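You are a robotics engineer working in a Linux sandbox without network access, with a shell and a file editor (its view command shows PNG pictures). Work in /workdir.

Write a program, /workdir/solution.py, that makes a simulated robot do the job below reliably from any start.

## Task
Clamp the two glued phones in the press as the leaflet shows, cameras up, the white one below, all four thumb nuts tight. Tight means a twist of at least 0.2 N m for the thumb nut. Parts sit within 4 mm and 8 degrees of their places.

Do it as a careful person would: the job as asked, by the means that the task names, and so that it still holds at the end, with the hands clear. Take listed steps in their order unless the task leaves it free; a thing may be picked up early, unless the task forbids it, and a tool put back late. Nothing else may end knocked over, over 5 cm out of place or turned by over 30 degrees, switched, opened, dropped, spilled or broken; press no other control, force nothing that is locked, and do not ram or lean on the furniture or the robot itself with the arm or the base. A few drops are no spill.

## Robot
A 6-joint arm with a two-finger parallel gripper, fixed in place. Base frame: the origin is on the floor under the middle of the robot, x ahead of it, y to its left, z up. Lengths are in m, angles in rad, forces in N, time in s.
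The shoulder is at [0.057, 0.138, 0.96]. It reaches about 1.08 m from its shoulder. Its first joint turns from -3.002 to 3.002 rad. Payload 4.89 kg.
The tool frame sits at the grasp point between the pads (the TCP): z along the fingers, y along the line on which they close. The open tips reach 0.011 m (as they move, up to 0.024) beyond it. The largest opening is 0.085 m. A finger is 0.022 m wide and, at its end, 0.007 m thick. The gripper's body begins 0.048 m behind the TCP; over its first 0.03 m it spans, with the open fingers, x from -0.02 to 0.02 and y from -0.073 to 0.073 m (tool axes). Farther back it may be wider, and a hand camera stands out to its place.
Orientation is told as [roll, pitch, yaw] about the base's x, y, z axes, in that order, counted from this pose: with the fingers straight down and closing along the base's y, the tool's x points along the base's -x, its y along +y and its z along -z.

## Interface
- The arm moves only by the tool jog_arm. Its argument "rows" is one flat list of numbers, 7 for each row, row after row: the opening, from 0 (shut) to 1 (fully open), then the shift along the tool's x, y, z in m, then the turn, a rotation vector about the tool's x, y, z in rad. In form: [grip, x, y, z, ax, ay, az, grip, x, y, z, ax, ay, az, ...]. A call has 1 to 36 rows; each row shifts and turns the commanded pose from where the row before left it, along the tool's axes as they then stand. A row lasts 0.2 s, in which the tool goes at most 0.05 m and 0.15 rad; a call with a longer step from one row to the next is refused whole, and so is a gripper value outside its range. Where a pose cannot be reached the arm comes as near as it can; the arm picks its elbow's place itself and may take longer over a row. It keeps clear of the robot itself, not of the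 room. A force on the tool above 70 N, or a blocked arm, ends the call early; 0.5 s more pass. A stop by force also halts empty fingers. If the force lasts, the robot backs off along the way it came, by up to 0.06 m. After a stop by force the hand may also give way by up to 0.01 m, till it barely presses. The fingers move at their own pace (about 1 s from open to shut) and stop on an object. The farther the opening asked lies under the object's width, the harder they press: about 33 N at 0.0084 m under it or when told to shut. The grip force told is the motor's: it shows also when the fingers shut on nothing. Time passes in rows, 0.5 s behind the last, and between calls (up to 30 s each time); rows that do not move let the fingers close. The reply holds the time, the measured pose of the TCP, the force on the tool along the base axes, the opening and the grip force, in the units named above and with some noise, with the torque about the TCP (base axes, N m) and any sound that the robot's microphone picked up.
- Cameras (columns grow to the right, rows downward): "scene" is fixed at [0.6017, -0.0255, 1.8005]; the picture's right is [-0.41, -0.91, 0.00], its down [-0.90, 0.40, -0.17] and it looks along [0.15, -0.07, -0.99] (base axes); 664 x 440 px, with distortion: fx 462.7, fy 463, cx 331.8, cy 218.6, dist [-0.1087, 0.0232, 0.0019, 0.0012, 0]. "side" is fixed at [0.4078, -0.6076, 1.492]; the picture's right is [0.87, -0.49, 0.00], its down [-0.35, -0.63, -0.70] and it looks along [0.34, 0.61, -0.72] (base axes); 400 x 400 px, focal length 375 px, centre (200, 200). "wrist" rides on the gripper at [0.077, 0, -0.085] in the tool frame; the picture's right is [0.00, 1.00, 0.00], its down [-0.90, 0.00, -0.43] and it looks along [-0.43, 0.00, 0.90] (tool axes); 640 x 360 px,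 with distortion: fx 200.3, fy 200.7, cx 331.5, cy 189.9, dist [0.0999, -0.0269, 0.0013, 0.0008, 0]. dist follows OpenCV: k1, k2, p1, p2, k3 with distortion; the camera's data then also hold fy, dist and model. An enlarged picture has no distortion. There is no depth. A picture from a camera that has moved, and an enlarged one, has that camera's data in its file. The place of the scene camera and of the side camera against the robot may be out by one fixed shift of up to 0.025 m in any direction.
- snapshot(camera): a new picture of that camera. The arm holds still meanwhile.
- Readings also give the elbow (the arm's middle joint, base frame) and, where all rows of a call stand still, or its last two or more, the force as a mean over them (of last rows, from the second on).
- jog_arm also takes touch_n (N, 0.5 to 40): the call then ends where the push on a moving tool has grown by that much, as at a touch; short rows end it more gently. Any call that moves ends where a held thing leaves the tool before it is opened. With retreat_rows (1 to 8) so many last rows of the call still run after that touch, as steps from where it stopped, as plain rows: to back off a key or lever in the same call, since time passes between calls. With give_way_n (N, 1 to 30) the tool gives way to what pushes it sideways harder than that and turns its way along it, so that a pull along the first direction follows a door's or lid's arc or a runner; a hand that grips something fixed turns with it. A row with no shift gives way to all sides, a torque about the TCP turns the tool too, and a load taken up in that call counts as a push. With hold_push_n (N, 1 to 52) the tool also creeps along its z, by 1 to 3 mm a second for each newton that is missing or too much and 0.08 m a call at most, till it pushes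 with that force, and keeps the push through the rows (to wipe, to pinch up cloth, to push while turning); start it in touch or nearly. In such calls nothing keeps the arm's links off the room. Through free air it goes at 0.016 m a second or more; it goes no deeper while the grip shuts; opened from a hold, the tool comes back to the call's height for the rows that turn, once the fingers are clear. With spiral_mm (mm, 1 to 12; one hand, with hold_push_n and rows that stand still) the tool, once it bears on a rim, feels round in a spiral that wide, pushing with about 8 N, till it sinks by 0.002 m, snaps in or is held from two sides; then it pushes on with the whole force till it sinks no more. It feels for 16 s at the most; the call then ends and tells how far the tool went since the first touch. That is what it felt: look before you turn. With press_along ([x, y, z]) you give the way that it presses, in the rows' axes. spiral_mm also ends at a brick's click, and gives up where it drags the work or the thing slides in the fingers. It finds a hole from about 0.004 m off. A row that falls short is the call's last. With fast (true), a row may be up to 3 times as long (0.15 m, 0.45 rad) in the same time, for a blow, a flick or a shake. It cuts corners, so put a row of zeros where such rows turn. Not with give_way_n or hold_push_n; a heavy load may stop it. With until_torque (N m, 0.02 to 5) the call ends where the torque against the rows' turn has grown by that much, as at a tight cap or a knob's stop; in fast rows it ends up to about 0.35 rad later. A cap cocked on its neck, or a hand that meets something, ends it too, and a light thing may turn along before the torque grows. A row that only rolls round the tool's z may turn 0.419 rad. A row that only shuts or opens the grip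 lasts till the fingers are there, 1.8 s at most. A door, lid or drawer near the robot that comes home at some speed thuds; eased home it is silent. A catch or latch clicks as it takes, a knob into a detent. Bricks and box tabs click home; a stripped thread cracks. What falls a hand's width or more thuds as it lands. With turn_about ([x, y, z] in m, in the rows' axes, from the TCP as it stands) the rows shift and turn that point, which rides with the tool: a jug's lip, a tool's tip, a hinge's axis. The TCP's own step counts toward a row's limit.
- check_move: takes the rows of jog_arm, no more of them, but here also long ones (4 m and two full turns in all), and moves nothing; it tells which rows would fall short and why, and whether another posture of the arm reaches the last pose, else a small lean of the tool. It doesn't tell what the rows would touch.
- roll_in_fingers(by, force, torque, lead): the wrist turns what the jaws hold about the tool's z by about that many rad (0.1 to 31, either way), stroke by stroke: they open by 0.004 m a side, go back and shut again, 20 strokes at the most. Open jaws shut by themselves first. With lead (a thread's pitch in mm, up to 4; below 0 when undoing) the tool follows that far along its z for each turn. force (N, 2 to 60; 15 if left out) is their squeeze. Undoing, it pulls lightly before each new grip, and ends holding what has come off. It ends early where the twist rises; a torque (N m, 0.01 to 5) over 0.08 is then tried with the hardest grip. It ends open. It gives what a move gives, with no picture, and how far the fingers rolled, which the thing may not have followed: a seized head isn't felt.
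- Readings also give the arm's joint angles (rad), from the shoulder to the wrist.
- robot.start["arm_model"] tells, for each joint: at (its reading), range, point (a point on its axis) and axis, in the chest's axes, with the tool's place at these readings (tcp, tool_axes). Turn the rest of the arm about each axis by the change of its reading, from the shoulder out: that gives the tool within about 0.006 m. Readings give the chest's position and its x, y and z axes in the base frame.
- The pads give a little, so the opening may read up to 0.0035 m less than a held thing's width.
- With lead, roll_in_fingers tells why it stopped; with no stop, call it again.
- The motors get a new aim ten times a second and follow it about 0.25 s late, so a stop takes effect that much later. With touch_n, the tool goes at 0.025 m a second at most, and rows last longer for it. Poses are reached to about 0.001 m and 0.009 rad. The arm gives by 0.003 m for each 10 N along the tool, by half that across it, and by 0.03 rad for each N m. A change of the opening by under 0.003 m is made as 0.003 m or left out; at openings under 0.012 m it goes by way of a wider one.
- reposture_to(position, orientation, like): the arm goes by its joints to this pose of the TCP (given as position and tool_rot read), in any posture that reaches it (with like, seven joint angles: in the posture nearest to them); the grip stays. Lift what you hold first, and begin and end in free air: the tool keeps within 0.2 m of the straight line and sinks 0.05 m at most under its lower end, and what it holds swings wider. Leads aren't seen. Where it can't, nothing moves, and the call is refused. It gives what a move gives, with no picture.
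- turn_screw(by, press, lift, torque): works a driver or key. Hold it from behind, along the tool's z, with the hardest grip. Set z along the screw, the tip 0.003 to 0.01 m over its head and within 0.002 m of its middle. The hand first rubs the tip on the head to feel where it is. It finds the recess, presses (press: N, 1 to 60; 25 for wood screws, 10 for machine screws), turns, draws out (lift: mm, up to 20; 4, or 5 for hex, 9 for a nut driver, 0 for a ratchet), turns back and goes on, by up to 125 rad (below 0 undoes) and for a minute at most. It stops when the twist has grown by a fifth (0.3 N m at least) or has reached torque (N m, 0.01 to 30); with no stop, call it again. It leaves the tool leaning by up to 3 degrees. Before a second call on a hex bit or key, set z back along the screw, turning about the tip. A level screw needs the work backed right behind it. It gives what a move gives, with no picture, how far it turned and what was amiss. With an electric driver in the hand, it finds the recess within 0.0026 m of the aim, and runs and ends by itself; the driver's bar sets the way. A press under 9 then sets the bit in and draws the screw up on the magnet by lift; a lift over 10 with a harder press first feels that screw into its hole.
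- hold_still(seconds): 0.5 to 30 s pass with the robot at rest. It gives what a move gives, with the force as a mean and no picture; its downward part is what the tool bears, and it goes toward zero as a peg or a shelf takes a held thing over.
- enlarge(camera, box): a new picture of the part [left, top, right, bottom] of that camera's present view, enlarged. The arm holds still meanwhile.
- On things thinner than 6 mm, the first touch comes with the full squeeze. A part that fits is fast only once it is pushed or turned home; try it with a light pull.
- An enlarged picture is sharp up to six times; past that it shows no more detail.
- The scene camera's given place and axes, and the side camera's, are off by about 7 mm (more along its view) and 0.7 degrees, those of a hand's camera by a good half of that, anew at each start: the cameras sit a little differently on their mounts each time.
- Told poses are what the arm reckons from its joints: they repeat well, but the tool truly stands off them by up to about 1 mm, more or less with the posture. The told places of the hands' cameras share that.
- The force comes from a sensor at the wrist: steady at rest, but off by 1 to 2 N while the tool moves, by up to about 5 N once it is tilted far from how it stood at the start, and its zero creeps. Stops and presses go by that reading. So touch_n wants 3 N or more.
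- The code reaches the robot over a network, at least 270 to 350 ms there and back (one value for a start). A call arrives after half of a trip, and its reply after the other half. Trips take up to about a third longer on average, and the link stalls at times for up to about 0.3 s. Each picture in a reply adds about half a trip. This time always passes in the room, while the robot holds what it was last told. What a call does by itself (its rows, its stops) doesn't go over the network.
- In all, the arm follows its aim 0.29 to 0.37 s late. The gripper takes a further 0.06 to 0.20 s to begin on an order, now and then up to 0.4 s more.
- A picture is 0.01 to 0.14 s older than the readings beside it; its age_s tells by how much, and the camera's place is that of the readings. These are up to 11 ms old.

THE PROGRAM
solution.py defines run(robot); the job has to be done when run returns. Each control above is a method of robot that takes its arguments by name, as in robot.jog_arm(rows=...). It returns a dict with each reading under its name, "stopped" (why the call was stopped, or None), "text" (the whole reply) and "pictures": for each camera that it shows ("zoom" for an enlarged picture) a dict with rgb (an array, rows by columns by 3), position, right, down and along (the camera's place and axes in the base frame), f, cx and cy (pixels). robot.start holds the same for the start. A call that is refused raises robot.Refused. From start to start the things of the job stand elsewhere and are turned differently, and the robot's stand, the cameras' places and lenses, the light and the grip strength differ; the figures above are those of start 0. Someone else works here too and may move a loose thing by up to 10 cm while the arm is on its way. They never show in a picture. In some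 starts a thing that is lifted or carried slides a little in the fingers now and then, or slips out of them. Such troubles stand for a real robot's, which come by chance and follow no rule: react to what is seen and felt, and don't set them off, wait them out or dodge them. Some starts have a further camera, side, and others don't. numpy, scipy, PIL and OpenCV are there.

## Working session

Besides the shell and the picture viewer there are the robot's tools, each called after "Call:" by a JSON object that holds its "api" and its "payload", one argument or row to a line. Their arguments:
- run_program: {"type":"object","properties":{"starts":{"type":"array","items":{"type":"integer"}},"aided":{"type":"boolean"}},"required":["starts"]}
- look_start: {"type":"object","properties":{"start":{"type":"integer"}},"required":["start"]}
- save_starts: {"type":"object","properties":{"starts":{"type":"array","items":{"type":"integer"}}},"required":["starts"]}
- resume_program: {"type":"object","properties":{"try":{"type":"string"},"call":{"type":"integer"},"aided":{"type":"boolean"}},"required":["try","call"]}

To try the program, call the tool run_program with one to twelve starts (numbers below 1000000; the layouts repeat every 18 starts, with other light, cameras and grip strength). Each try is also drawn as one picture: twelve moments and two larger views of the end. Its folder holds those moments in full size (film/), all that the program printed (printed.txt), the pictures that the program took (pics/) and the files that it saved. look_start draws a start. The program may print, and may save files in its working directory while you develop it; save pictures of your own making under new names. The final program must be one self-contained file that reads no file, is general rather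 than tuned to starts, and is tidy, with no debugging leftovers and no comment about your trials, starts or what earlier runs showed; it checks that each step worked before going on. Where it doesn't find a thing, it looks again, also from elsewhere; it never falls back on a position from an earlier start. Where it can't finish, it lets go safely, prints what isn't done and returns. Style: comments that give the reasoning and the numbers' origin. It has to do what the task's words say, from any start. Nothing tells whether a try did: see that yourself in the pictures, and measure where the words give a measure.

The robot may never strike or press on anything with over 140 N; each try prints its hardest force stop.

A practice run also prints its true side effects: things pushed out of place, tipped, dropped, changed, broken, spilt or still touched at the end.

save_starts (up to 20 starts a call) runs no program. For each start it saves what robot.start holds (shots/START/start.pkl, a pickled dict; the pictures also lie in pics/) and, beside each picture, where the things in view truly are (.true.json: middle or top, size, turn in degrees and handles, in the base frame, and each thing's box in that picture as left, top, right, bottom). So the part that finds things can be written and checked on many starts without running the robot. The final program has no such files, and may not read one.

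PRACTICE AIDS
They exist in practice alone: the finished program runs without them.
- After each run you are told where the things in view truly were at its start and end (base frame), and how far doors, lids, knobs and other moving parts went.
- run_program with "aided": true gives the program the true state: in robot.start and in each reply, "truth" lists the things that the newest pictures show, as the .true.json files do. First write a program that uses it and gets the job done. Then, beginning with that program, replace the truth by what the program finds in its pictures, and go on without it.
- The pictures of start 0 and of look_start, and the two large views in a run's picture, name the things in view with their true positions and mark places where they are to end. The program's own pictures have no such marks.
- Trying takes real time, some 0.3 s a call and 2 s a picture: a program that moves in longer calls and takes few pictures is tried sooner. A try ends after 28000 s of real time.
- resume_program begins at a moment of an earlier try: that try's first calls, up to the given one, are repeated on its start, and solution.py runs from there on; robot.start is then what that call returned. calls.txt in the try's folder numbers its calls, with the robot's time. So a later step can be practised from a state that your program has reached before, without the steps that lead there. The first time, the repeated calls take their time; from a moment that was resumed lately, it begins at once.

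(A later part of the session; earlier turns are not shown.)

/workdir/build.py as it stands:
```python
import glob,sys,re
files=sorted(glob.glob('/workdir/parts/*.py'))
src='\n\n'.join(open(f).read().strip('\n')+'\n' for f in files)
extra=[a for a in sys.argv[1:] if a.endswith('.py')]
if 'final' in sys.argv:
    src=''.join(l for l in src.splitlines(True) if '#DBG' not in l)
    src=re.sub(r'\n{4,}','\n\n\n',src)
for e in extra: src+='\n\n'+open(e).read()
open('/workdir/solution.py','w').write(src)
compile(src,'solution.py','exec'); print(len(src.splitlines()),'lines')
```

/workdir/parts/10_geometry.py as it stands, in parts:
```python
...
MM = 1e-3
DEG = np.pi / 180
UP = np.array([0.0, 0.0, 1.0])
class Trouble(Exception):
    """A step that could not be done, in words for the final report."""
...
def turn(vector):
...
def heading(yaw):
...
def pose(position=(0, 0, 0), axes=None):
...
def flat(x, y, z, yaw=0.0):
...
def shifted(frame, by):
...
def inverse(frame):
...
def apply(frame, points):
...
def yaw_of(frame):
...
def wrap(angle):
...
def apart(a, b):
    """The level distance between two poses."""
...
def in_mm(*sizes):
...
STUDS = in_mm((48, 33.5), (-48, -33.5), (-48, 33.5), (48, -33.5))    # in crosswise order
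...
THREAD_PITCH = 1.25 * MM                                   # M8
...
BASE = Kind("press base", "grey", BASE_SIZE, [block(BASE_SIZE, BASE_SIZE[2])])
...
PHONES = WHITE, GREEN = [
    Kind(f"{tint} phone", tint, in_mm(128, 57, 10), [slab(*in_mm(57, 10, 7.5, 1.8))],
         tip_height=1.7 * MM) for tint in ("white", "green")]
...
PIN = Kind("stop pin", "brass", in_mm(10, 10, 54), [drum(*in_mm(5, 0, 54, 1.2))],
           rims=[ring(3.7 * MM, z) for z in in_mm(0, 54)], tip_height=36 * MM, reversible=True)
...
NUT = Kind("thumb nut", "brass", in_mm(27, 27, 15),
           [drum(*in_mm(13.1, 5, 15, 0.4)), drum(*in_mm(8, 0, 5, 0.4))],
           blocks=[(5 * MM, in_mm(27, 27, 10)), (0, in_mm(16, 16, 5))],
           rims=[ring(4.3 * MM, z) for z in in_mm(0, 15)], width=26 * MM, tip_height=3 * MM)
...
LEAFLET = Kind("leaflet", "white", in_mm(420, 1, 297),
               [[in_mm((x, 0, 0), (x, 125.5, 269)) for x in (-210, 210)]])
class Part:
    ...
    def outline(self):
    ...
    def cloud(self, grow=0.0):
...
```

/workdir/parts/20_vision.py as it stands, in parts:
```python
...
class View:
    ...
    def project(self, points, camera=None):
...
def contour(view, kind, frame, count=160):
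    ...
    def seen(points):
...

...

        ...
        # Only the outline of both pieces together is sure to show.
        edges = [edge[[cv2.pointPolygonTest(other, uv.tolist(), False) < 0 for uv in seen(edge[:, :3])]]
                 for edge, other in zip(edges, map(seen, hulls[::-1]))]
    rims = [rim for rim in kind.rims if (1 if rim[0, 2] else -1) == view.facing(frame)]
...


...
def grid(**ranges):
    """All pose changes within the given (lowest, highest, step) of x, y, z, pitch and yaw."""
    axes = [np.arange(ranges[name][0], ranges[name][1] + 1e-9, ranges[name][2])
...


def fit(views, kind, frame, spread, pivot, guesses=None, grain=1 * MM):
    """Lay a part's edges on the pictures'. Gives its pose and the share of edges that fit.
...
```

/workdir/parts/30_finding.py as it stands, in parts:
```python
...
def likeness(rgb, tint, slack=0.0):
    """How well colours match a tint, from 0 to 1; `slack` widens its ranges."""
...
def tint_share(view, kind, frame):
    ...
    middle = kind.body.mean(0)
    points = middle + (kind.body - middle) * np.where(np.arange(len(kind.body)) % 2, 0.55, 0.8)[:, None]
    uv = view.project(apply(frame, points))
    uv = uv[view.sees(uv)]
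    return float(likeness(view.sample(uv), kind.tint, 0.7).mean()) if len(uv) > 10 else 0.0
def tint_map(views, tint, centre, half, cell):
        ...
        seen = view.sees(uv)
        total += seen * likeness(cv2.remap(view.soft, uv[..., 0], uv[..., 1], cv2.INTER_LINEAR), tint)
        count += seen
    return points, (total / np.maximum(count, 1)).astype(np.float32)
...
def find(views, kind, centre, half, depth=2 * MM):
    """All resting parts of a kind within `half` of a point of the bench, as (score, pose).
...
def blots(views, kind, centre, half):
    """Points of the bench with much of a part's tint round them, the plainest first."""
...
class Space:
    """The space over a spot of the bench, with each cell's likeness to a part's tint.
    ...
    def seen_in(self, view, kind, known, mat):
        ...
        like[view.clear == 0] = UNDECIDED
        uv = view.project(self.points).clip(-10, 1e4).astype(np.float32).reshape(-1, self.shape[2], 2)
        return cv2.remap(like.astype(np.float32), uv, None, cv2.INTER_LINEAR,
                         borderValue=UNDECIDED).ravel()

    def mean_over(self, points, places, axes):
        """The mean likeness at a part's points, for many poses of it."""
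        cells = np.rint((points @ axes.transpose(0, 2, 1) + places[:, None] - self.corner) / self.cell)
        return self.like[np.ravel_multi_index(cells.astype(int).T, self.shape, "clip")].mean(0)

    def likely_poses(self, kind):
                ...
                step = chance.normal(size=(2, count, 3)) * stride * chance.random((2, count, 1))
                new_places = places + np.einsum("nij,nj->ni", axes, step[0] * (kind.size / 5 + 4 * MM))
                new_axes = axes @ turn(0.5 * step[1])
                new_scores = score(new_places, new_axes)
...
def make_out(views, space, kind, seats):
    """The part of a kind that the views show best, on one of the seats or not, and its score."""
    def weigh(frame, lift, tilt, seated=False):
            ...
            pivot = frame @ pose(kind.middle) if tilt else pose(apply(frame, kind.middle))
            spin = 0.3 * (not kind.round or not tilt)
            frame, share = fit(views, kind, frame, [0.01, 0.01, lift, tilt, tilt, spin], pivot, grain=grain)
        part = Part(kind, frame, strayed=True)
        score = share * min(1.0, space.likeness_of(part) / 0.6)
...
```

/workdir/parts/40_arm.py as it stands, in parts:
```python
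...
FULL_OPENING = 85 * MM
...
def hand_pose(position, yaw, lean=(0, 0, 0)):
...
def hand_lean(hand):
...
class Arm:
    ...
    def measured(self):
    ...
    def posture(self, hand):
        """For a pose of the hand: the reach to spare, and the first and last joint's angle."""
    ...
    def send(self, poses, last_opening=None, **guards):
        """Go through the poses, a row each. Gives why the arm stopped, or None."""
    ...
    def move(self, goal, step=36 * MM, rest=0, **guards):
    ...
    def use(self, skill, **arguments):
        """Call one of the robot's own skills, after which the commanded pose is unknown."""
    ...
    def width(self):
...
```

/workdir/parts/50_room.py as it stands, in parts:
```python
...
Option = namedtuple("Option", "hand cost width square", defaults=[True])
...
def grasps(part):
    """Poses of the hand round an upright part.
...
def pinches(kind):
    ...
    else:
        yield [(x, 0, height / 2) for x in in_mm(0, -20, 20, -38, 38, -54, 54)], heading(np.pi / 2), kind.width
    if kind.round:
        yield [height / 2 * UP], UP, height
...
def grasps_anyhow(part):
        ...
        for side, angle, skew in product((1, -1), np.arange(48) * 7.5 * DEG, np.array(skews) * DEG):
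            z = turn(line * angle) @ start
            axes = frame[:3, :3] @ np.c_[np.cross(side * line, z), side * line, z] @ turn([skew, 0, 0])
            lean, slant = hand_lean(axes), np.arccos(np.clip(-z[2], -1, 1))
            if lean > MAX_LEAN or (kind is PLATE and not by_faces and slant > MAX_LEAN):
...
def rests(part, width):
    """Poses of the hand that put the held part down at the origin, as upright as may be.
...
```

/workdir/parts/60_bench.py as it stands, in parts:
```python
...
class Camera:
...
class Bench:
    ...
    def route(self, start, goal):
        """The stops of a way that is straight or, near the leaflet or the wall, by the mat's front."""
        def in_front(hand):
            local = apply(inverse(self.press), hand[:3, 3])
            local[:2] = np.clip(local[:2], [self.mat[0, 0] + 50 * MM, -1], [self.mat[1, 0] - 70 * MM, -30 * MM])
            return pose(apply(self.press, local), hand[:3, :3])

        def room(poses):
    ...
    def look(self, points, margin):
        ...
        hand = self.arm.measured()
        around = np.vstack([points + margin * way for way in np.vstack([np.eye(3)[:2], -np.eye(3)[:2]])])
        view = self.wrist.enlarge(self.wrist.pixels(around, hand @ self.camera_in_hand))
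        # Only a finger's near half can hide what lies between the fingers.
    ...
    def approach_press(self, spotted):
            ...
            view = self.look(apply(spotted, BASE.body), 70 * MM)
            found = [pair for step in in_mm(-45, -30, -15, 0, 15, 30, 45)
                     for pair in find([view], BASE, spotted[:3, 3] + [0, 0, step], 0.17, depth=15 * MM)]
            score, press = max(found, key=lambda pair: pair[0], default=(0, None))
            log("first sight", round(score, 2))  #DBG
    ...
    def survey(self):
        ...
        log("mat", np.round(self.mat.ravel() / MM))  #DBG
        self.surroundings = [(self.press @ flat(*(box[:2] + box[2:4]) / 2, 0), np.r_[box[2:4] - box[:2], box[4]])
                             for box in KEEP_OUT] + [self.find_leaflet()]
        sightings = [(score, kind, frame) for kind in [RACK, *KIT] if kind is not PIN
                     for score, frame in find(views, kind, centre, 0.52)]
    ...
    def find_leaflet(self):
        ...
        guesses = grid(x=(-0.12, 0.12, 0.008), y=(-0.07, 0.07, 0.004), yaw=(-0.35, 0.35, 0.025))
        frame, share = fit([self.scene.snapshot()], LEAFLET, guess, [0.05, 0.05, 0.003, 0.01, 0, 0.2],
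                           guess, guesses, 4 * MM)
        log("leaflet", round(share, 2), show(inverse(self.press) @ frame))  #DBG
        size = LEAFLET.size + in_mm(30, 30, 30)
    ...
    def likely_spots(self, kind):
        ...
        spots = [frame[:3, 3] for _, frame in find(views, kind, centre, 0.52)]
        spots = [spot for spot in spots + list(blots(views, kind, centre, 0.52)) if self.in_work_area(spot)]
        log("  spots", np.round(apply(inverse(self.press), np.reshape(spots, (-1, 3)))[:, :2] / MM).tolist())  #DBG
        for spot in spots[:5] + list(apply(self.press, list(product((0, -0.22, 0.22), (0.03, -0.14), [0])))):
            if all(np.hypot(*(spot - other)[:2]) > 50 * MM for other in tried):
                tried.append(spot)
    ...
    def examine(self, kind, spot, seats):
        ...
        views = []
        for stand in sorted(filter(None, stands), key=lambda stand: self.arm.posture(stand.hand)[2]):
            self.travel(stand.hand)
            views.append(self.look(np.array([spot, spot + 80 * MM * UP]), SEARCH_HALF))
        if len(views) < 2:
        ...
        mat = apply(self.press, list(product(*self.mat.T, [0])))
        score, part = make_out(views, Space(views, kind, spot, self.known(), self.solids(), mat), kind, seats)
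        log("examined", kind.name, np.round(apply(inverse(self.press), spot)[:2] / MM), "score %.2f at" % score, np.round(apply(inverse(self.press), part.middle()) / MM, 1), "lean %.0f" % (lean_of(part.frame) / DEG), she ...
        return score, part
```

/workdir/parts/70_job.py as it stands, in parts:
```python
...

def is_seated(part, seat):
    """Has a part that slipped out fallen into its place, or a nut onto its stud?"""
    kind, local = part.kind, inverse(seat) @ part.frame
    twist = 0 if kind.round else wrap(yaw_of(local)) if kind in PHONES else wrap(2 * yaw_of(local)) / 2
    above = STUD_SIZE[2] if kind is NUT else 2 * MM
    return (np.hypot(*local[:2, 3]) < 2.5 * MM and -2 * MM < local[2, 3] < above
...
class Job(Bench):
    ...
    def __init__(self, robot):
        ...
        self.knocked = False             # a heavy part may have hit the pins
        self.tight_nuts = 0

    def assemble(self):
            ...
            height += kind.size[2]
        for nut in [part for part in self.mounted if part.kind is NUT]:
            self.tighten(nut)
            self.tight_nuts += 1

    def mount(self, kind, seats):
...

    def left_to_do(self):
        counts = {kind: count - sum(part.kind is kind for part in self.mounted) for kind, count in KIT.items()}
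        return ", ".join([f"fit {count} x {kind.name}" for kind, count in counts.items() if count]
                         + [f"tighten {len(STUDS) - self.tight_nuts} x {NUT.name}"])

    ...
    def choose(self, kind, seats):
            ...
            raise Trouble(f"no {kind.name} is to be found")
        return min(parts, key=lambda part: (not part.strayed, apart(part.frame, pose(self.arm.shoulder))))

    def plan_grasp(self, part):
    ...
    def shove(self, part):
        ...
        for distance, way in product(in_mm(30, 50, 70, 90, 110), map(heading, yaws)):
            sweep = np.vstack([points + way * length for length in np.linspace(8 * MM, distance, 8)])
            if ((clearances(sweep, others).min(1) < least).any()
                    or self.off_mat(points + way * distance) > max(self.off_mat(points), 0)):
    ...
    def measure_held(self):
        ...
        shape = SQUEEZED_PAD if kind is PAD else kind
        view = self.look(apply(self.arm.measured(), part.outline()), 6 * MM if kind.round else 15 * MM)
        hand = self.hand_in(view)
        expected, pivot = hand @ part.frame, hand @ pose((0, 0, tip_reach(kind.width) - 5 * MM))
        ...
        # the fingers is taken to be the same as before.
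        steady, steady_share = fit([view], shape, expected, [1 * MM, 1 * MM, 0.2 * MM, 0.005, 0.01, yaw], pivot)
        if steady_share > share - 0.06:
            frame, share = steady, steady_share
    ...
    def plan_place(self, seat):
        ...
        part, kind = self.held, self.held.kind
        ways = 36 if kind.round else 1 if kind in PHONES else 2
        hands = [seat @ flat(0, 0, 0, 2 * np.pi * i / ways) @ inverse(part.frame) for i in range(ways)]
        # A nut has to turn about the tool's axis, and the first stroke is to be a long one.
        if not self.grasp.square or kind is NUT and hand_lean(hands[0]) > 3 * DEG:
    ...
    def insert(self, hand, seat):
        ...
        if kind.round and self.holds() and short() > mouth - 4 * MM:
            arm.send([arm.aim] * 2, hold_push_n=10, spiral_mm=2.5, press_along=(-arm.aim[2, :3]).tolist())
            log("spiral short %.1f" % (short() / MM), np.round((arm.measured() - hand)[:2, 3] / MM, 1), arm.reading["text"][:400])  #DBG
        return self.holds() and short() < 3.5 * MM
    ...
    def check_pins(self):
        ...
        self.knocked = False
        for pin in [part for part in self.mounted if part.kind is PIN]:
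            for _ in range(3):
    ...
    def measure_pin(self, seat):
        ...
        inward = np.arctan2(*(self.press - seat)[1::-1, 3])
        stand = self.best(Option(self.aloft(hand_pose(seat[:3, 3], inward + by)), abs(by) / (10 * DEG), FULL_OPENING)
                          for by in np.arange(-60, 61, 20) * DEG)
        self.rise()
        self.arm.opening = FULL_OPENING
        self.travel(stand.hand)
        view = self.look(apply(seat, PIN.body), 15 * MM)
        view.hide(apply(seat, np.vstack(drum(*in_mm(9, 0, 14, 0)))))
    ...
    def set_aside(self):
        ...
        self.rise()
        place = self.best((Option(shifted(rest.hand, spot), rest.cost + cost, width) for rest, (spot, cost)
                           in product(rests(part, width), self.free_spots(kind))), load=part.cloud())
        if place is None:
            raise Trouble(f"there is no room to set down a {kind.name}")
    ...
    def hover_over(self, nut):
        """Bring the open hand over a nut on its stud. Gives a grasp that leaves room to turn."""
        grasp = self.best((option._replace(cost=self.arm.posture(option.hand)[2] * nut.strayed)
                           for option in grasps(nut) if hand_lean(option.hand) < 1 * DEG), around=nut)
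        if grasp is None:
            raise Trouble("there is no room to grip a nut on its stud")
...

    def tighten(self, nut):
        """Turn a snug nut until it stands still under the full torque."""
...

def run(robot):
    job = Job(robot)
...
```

```bash
cd /workdir && grep -h " tighten" runs/01[2-4]*/log.txt | awk '{printf "%s ", $3}' | head -c 900; echo; python3 - <<'E'
def sub(f,a,b):
    f='parts/'+f; s=open(f).read(); assert s.count(a)==1,(f,a,s.count(a)); open(f,'w').write(s.replace(a,b))
sub('20_vision.py','''        edges = [edge[[cv2.pointPolygonTest(other, uv.tolist(), False) < 0 for uv in seen(edge[:, :3])]]
''','''        edges = [edge[[cv2.pointPolygonTest(other, uv, False) < 0
                       for uv in seen(edge[:, :3]).tolist()]]
''')
sub('20_vision.py','''"""All pose changes within the given (lowest, highest, step) of x, y, z, pitch and yaw."""''','''"""All pose changes within the given (lowest, highest, step) of some of the six."""''')
sub('30_finding.py','''    points = middle + (kind.body - middle) * np.where(np.arange(len(kind.body)) % 2, 0.55, 0.8)[:, None]
    uv = view.project(apply(frame, points))
''','''    shrink = np.resize([0.8, 0.55], (len(kind.body), 1))
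    uv = view.project(apply(frame, middle + (kind.body - middle) * shrink))
''')
sub('30_finding.py','''        total += seen * likeness(cv2.remap(view.soft, uv[..., 0], uv[..., 1], cv2.INTER_LINEAR), tint)
''','''        total += seen * likeness(cv2.remap(view.soft, uv, None, cv2.INTER_LINEAR), tint)
''')
sub('30_finding.py','''        uv = view.project(self.points).clip(-10, 1e4).astype(np.float32).reshape(-1, self.shape[2], 2)
        return cv2.remap(like.astype(np.float32), uv, None, cv2.INTER_LINEAR,
''','''        uv = view.project(self.points).clip(-10, 1e4).reshape(-1, self.shape[2], 2)
        return cv2.remap(np.float32(like), np.float32(uv), None, cv2.INTER_LINEAR,
''')
sub('30_finding.py','''        cells = np.rint((points @ axes.transpose(0, 2, 1) + places[:, None] - self.corner) / self.cell)
        return self.like[np.ravel_multi_index(cells.astype(int).T, self.shape, "clip")].mean(0)
''','''        placed = points @ axes.transpose(0, 2, 1) + places[:, None]
        cells = np.rint((placed - self.corner) / self.cell).astype(int)
        return self.like[np.ravel_multi_index(cells.T, self.shape, "clip")].mean(0)
''')
sub('30_finding.py','''                new_places = places + np.einsum("nij,nj->ni", axes, step[0] * (kind.size / 5 + 4 * MM))
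''','''                shift = step[0] * (kind.size / 5 + 4 * MM)
                new_places = places + np.einsum("nij,nj->ni", axes, shift)
''')
sub('30_finding.py','''            spin = 0.3 * (not kind.round or not tilt)
            frame, share = fit(views, kind, frame, [0.01, 0.01, lift, tilt, tilt, spin], pivot, grain=grain)
''','''            spread = [0.01, 0.01, lift, tilt, tilt, 0.3 * (not kind.round or not tilt)]
            frame, share = fit(views, kind, frame, spread, pivot, grain=grain)
''')
sub('50_room.py','''        yield [(x, 0, height / 2) for x in in_mm(0, -20, 20, -38, 38, -54, 54)], heading(np.pi / 2), kind.width
''','''        along = in_mm(0, -20, 20, -38, 38, -54, 54)
        yield [(x, 0, height / 2) for x in along], heading(np.pi / 2), kind.width
''')
sub('50_room.py','''            z = turn(line * angle) @ start
            axes = frame[:3, :3] @ np.c_[np.cross(side * line, z), side * line, z] @ turn([skew, 0, 0])
''','''            y, z = side * line, turn(line * angle) @ start
            axes = frame[:3, :3] @ np.c_[np.cross(y, z), y, z] @ turn([skew, 0, 0])
''')
sub('60_bench.py','''"""The stops of a way that is straight or, near the leaflet or the wall, by the mat's front."""''','''"""The stops of a way: straight or, near the leaflet or the wall, by the mat's front."""''')
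sub('60_bench.py','''            local = apply(inverse(self.press), hand[:3, 3])
            local[:2] = np.clip(local[:2], [self.mat[0, 0] + 50 * MM, -1], [self.mat[1, 0] - 70 * MM, -30 * MM])
            return pose(apply(self.press, local), hand[:3, :3])
''','''            x, y, z = apply(inverse(self.press), hand[:3, 3])
            x = np.clip(x, *self.mat[:, 0] + in_mm(50, -70))
            return pose(apply(self.press, [x, min(y, -30 * MM), z]), hand[:3, :3])
''')
sub('60_bench.py','''        around = np.vstack([points + margin * way for way in np.vstack([np.eye(3)[:2], -np.eye(3)[:2]])])
''','''        around = np.vstack([points + margin * heading(yaw) for yaw in np.arange(4) * np.pi / 2])
''')
sub('60_bench.py','''            found = [pair for step in in_mm(-45, -30, -15, 0, 15, 30, 45)
                     for pair in find([view], BASE, spotted[:3, 3] + [0, 0, step], 0.17, depth=15 * MM)]
''','''            centres = spotted[:3, 3] + np.outer(in_mm(-45, -30, -15, 0, 15, 30, 45), UP)
            found = [pair for at in centres for pair in find([view], BASE, at, 0.17, depth=15 * MM)]
''')
sub('60_bench.py','''        self.surroundings = [(self.press @ flat(*(box[:2] + box[2:4]) / 2, 0), np.r_[box[2:4] - box[:2], box[4]])
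                             for box in KEEP_OUT] + [self.find_leaflet()]
''','''        self.surroundings = [(self.press @ flat((x0 + x1) / 2, (y0 + y1) / 2, 0),
                              np.array([x1 - x0, y1 - y0, height]))
                             for x0, y0, x1, y1, height in KEEP_OUT] + [self.find_leaflet()]
''')
sub('60_bench.py','''        frame, share = fit([self.scene.snapshot()], LEAFLET, guess, [0.05, 0.05, 0.003, 0.01, 0, 0.2],
                           guess, guesses, 4 * MM)
''','''        spread = [0.05, 0.05, 0.003, 0.01, 0, 0.2]
        frame, share = fit([self.scene.snapshot()], LEAFLET, guess, spread, guess, guesses, 4 * MM)
''')
sub('60_bench.py','''        spots = [spot for spot in spots + list(blots(views, kind, centre, 0.52)) if self.in_work_area(spot)]
''','''        spots = list(filter(self.in_work_area, [*spots, *blots(views, kind, centre, 0.52)]))
''')
sub('60_bench.py','''        for spot in spots[:5] + list(apply(self.press, list(product((0, -0.22, 0.22), (0.03, -0.14), [0])))):
''','''        all_over = apply(self.press, list(product((0, -0.22, 0.22), (0.03, -0.14), [0])))
        for spot in [*spots[:5], *all_over]:
''')
sub('60_bench.py','''        for stand in sorted(filter(None, stands), key=lambda stand: self.arm.posture(stand.hand)[2]):
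            self.travel(stand.hand)
''','''        hands = [stand.hand for stand in stands if stand]
        for hand in sorted(hands, key=lambda hand: self.arm.posture(hand)[2]):
            self.travel(hand)
''')
sub('60_bench.py','''        score, part = make_out(views, Space(views, kind, spot, self.known(), self.solids(), mat), kind, seats)
''','''        space = Space(views, kind, spot, self.known(), self.solids(), mat)
        score, part = make_out(views, space, kind, seats)
''')
sub('70_job.py','''    twist = 0 if kind.round else wrap(yaw_of(local)) if kind in PHONES else wrap(2 * yaw_of(local)) / 2
''','''    twist = wrap(turns(kind) * yaw_of(local)) / turns(kind) * (not kind.round)
''')
sub('70_job.py','''def is_seated(part, seat):''','''def turns(kind):
    """In how many ways round a part fits its seat."""
    return 36 if kind.round else 1 if kind in PHONES else 2


def is_seated(part, seat):''')
sub('70_job.py','''        ways = 36 if kind.round else 1 if kind in PHONES else 2
        hands = [seat @ flat(0, 0, 0, 2 * np.pi * i / ways) @ inverse(part.frame) for i in range(ways)]
''','''        hands = [seat @ flat(0, 0, 0, yaw) @ inverse(part.frame)
                 for yaw in np.linspace(0, 2 * np.pi, turns(kind), endpoint=False)]
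''')
sub('70_job.py','''        counts = {kind: count - sum(part.kind is kind for part in self.mounted) for kind, count in KIT.items()}
''','''        counts = {kind: KIT[kind] - len(self.fitted(kind)) for kind in KIT}
''')
sub('70_job.py','''    def left_to_do(self):''','''    def fitted(self, kind):
        return [part for part in self.mounted if part.kind is kind]

    def left_to_do(self):''')
sub('70_job.py','''        for pin in [part for part in self.mounted if part.kind is PIN]:''','''        for pin in self.fitted(PIN):''')
sub('70_job.py','''        return min(parts, key=lambda part: (not part.strayed, apart(part.frame, pose(self.arm.shoulder))))
''','''        shoulder = pose(self.arm.shoulder)
        return min(parts, key=lambda part: (not part.strayed, apart(part.frame, shoulder)))
''')
sub('70_job.py','''            sweep = np.vstack([points + way * length for length in np.linspace(8 * MM, distance, 8)])
''','''            sweep = np.vstack([points + way * gone for gone in np.linspace(8 * MM, distance, 8)])
''')
sub('70_job.py','''        view = self.look(apply(self.arm.measured(), part.outline()), 6 * MM if kind.round else 15 * MM)
''','''        margin = 6 * MM if kind.round else 15 * MM
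        view = self.look(apply(self.arm.measured(), part.outline()), margin)
''')
sub('70_job.py','''        steady, steady_share = fit([view], shape, expected, [1 * MM, 1 * MM, 0.2 * MM, 0.005, 0.01, yaw], pivot)
''','''        spread = [1 * MM, 1 * MM, 0.2 * MM, 0.005, 0.01, yaw]
        steady, steady_share = fit([view], shape, expected, spread, pivot)
''')
sub('70_job.py','''            arm.send([arm.aim] * 2, hold_push_n=10, spiral_mm=2.5, press_along=(-arm.aim[2, :3]).tolist())
''','''            down = (-UP @ arm.aim[:3, :3]).tolist()
            arm.send([arm.aim] * 2, hold_push_n=10, spiral_mm=2.5, press_along=down)
''')
sub('70_job.py','''        stand = self.best(Option(self.aloft(hand_pose(seat[:3, 3], inward + by)), abs(by) / (10 * DEG), FULL_OPENING)
                          for by in np.arange(-60, 61, 20) * DEG)
''','''        stand = self.best(
            Option(self.aloft(hand_pose(seat[:3, 3], inward + by)), 6 * abs(by), FULL_OPENING)
            for by in np.arange(-60, 61, 20) * DEG)
        if stand is None:
            raise Trouble("there is no room to look at a stop pin")
''')
sub('70_job.py','''        place = self.best((Option(shifted(rest.hand, spot), rest.cost + cost, width) for rest, (spot, cost)
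                           in product(rests(part, width), self.free_spots(kind))), load=part.cloud())
''','''        options = (Option(shifted(rest.hand, spot), rest.cost + cost, width)
                   for rest, (spot, cost) in product(rests(part, width), self.free_spots(kind)))
        place = self.best(options, load=part.cloud())
''')
sub('70_job.py','''        grasp = self.best((option._replace(cost=self.arm.posture(option.hand)[2] * nut.strayed)
                           for option in grasps(nut) if hand_lean(option.hand) < 1 * DEG), around=nut)
''','''        options = (option._replace(cost=self.arm.posture(option.hand)[2] * nut.strayed)
                   for option in grasps(nut) if hand_lean(option.hand) < 1 * DEG)
        grasp = self.best(options, around=nut)
''')
sub('70_job.py','''        for nut in [part for part in self.mounted if part.kind is NUT]:
            self.tighten(nut)
            self.tight_nuts += 1
''','''        self.tighten_all()
''')
s=open('parts/70_job.py').read()
a=s.index('    def tighten(self, nut):'); b=s.index('def run(robot):')
s=s[:a]+'''    def tighten_all(self):
        """Go round crosswise until all four in a row stand still, as one may slacken another."""
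        nuts = self.fitted(NUT)
        for nut in 6 * nuts:
            self.tight_nuts = self.tight_nuts + 1 if self.tighten(nut) else 0
            if self.tight_nuts == len(nuts):
                return
        raise Trouble("the nuts do not stay tight")

    def tighten(self, nut):
        """Put the full torque on a snug nut. Gives whether it stood still under it."""
        if self.arm.move(self.hover_over(nut).hand, step=4 * MM, touch_n=7):
            raise Trouble("the fingers did not get round a nut")
        reply = self.arm.use(self.robot.roll_in_fingers, by=2.0, force=30, torque=TIGHT_TORQUE,
                             lead=THREAD_PITCH / MM)
        self.arm.opening = self.arm.width()
        log("tighten", reply["fingers rolled"], reply["strokes"], reply["stopped"], reply["position"], reply["gripper_width"])  #DBG
        self.rise()
        return "torque" in (reply["stopped"] or "") and abs(reply["fingers rolled"]) < 0.1


'''+s[b:]
open('parts/70_job.py','w').write(s)
E
grep -nE '^.{101,}$' parts/*.py | grep -v "#DBG" | sed 's/parts\///'; python3 build.py;  grep -h " tighten" runs/014_start4/log.txt | cut -c1-170
```

```text
2.007 0.96 0.0 2.007 0.0 2.007 1.239 0.0 2.007 1.03 0.0 1.309 0.0 0.454 0.0 1.99 0.279 0.0 1.763 0.0 1.396 0.471 0.0 1.571 0.0 2.007 0.14 0.0 2.007 0.14 0.0 1.274 0.0 1.484 0.0 2.007 0.122 0.0 2.007 0.942 0.0 1.536 0.0 1.326 0.017 0.873 0.0 1.065 0.0 2.007 0.663 0.0 2.007 0.14 0.367 0.0 2.007 0.279 0.14 0.0 2.007 0.524 0.0 
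2133 lines
 784.7 tighten 2.007 2 None [0.4908, -0.6729, 0.8384] 0.038
 800.4 tighten 0.663 2 the twist at the wrist rose to the torque asked for [0.4906, -0.6733, 0.838] 0.038
 813.2 tighten 0.0 2 the twist at the wrist rose to the torque asked for [0.4906, -0.6733, 0.8379] 0.038
 836.8 tighten 2.007 2 None [0.512, -0.557, 0.8379] 0.04
 857.3 tighten 0.14 2 the twist at the wrist rose to the torque asked for [0.5121, -0.5571, 0.8379] 0.038
 879.7 tighten 0.367 2 the twist at the wrist rose to the torque asked for [0.512, -0.557, 0.8377] 0.038
 892.8 tighten 0.0 2 the twist at the wrist rose to the torque asked for [0.512, -0.5568, 0.8377] 0.038
 916.1 tighten 2.007 3 None [0.5593, -0.6046, 0.8378] 0.038
 937.1 tighten 0.279 2 the twist at the wrist rose to the torque asked for [0.5592, -0.6044, 0.8378] 0.038
 958.1 tighten 0.14 2 the twist at the wrist rose to the torque asked for [0.5593, -0.6045, 0.8378] 0.038
 970.8 tighten 0.0 2 the twist at the wrist rose to the torque asked for [0.5592, -0.6045, 0.8378] 0.038
 993.9 tighten 2.007 2 None [0.4447, -0.6254, 0.8378] 0.04
1016.2 tighten 0.524 2 the twist at the wrist rose to the torque asked for [0.444, -0.6254, 0.8379] 0.038
1029.3 tighten 0.0 2 the twist at the wrist rose to the torque asked for [0.444, -0.6254, 0.838] 0.038
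```

```bash
cd /workdir && python3 - <<'E'
def sub(f,a,b):
    f='parts/'+f; s=open(f).read(); assert s.count(a)==1,(f,a,s.count(a)); open(f,'w').write(s.replace(a,b))
s=open('parts/70_job.py').read()
a=s.index('    def tighten_all(self):'); b=s.index('def run(robot):')
s=s[:a]+'''    def tighten(self, nut):
        """Turn a snug nut until it stands still under the full torque."""
        if self.arm.move(self.hover_over(nut).hand, step=4 * MM, touch_n=7):
            raise Trouble("the fingers did not get round a nut")
        for _ in range(6):
            reply = self.arm.use(self.robot.roll_in_fingers, by=2.0, force=30, torque=TIGHT_TORQUE,
                                 lead=THREAD_PITCH / MM)
            self.arm.opening = self.arm.width()
            log("tighten", reply["fingers rolled"], reply["strokes"], reply["stopped"], reply["position"], reply["gripper_width"])  #DBG
            if "torque" in (reply["stopped"] or "") and abs(reply["fingers rolled"]) < 0.1:
                self.tight.add(nut)
                self.rise()
                return
        raise Trouble("a nut did not come tight")


'''+s[b:]
open('parts/70_job.py','w').write(s)
sub('70_job.py','''        self.tighten_all()
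''','''        # Twice round, crosswise, since tightening one nut can slacken another.
        for nut in 2 * self.fitted(NUT):
            self.tighten(nut)
''')
sub('70_job.py','''        self.tight_nuts = 0
''','''        self.tight = set()
''')
sub('70_job.py','''len(STUDS) - self.tight_nuts''','''KIT[NUT] - len(self.tight)''')
E
python3 build.py && (python3 t21.py runs/020_start*/s0[0-3]?.pkl 2>&1 | tail -5 | cut -c1-200; python3 t20.py 0 3 4 | cut -c1-170)
```

```text
2130 lines
ok   020_start53/s008.pkl     stop pin       0.67 off [ 1. -1.  0.] lean 90/90 3.2s
ok   020_start53/s016.pkl     silicone pad   0.85 off [ 1. -1.  0.] lean 0/0 3.4s
ok   020_start53/s021.pkl     white phone    0.86 off [ 1. -1. -0.] lean 180/180 3.5s
ok   020_start53/s022.pkl     white phone    0.88 off [ 1. -1. -0.] lean 0/0 3.9s
ok   020_start53/s023.pkl     white phone    0.79 off [ 0. -1. -0.] lean 0/0 3.8s
0 leaflet 0.73 [ 52.7 196.5  -2.3] [-0.3  0.   1.5] bearing -1
     press plate [239. 100.]   best of 108 (0.1s) cost 7.3/7.7 gap 46.1 yaw/lean -30.0 [ 0. -5.  0.] spare 0.030 j6 0.09 w 24.0 True
     buffer sleeve [-224.  238.]   best of 684 (0.2s) cost 17.8/32.4 gap 9.0 yaw/lean -20.0 [  0. -45.   0.] spare 0.010 j6 0.37 w 18.0 True
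     route buffer sleeve [-224.  238.] [[-228.0, -30.0], [44.0, 22.0]]
    2.1s
3 leaflet 0.83 [  7.3 176.2  -1.8] [-0.8  0.  -3.9] bearing -13
     silicone pad [-331.  126.]   best of 46 (0.0s) cost 0.0/11.2 gap 37.2 yaw/lean -9.0 [0. 0. 0.] spare 0.056 j6 0.19 w 55.0 True
    1.9s
4 leaflet 0.6 [ 31.2 184.2   6.2] [ 0.5 -0.   4.2] bearing -54
     buffer sleeve [275. 118.]   best of 324 (0.1s) cost 9.9/11.4 gap 11.4 yaw/lean -90.0 [  0. -15.   0.] spare 0.037 j6 0.23 w 18.0 True
    2.1s
```

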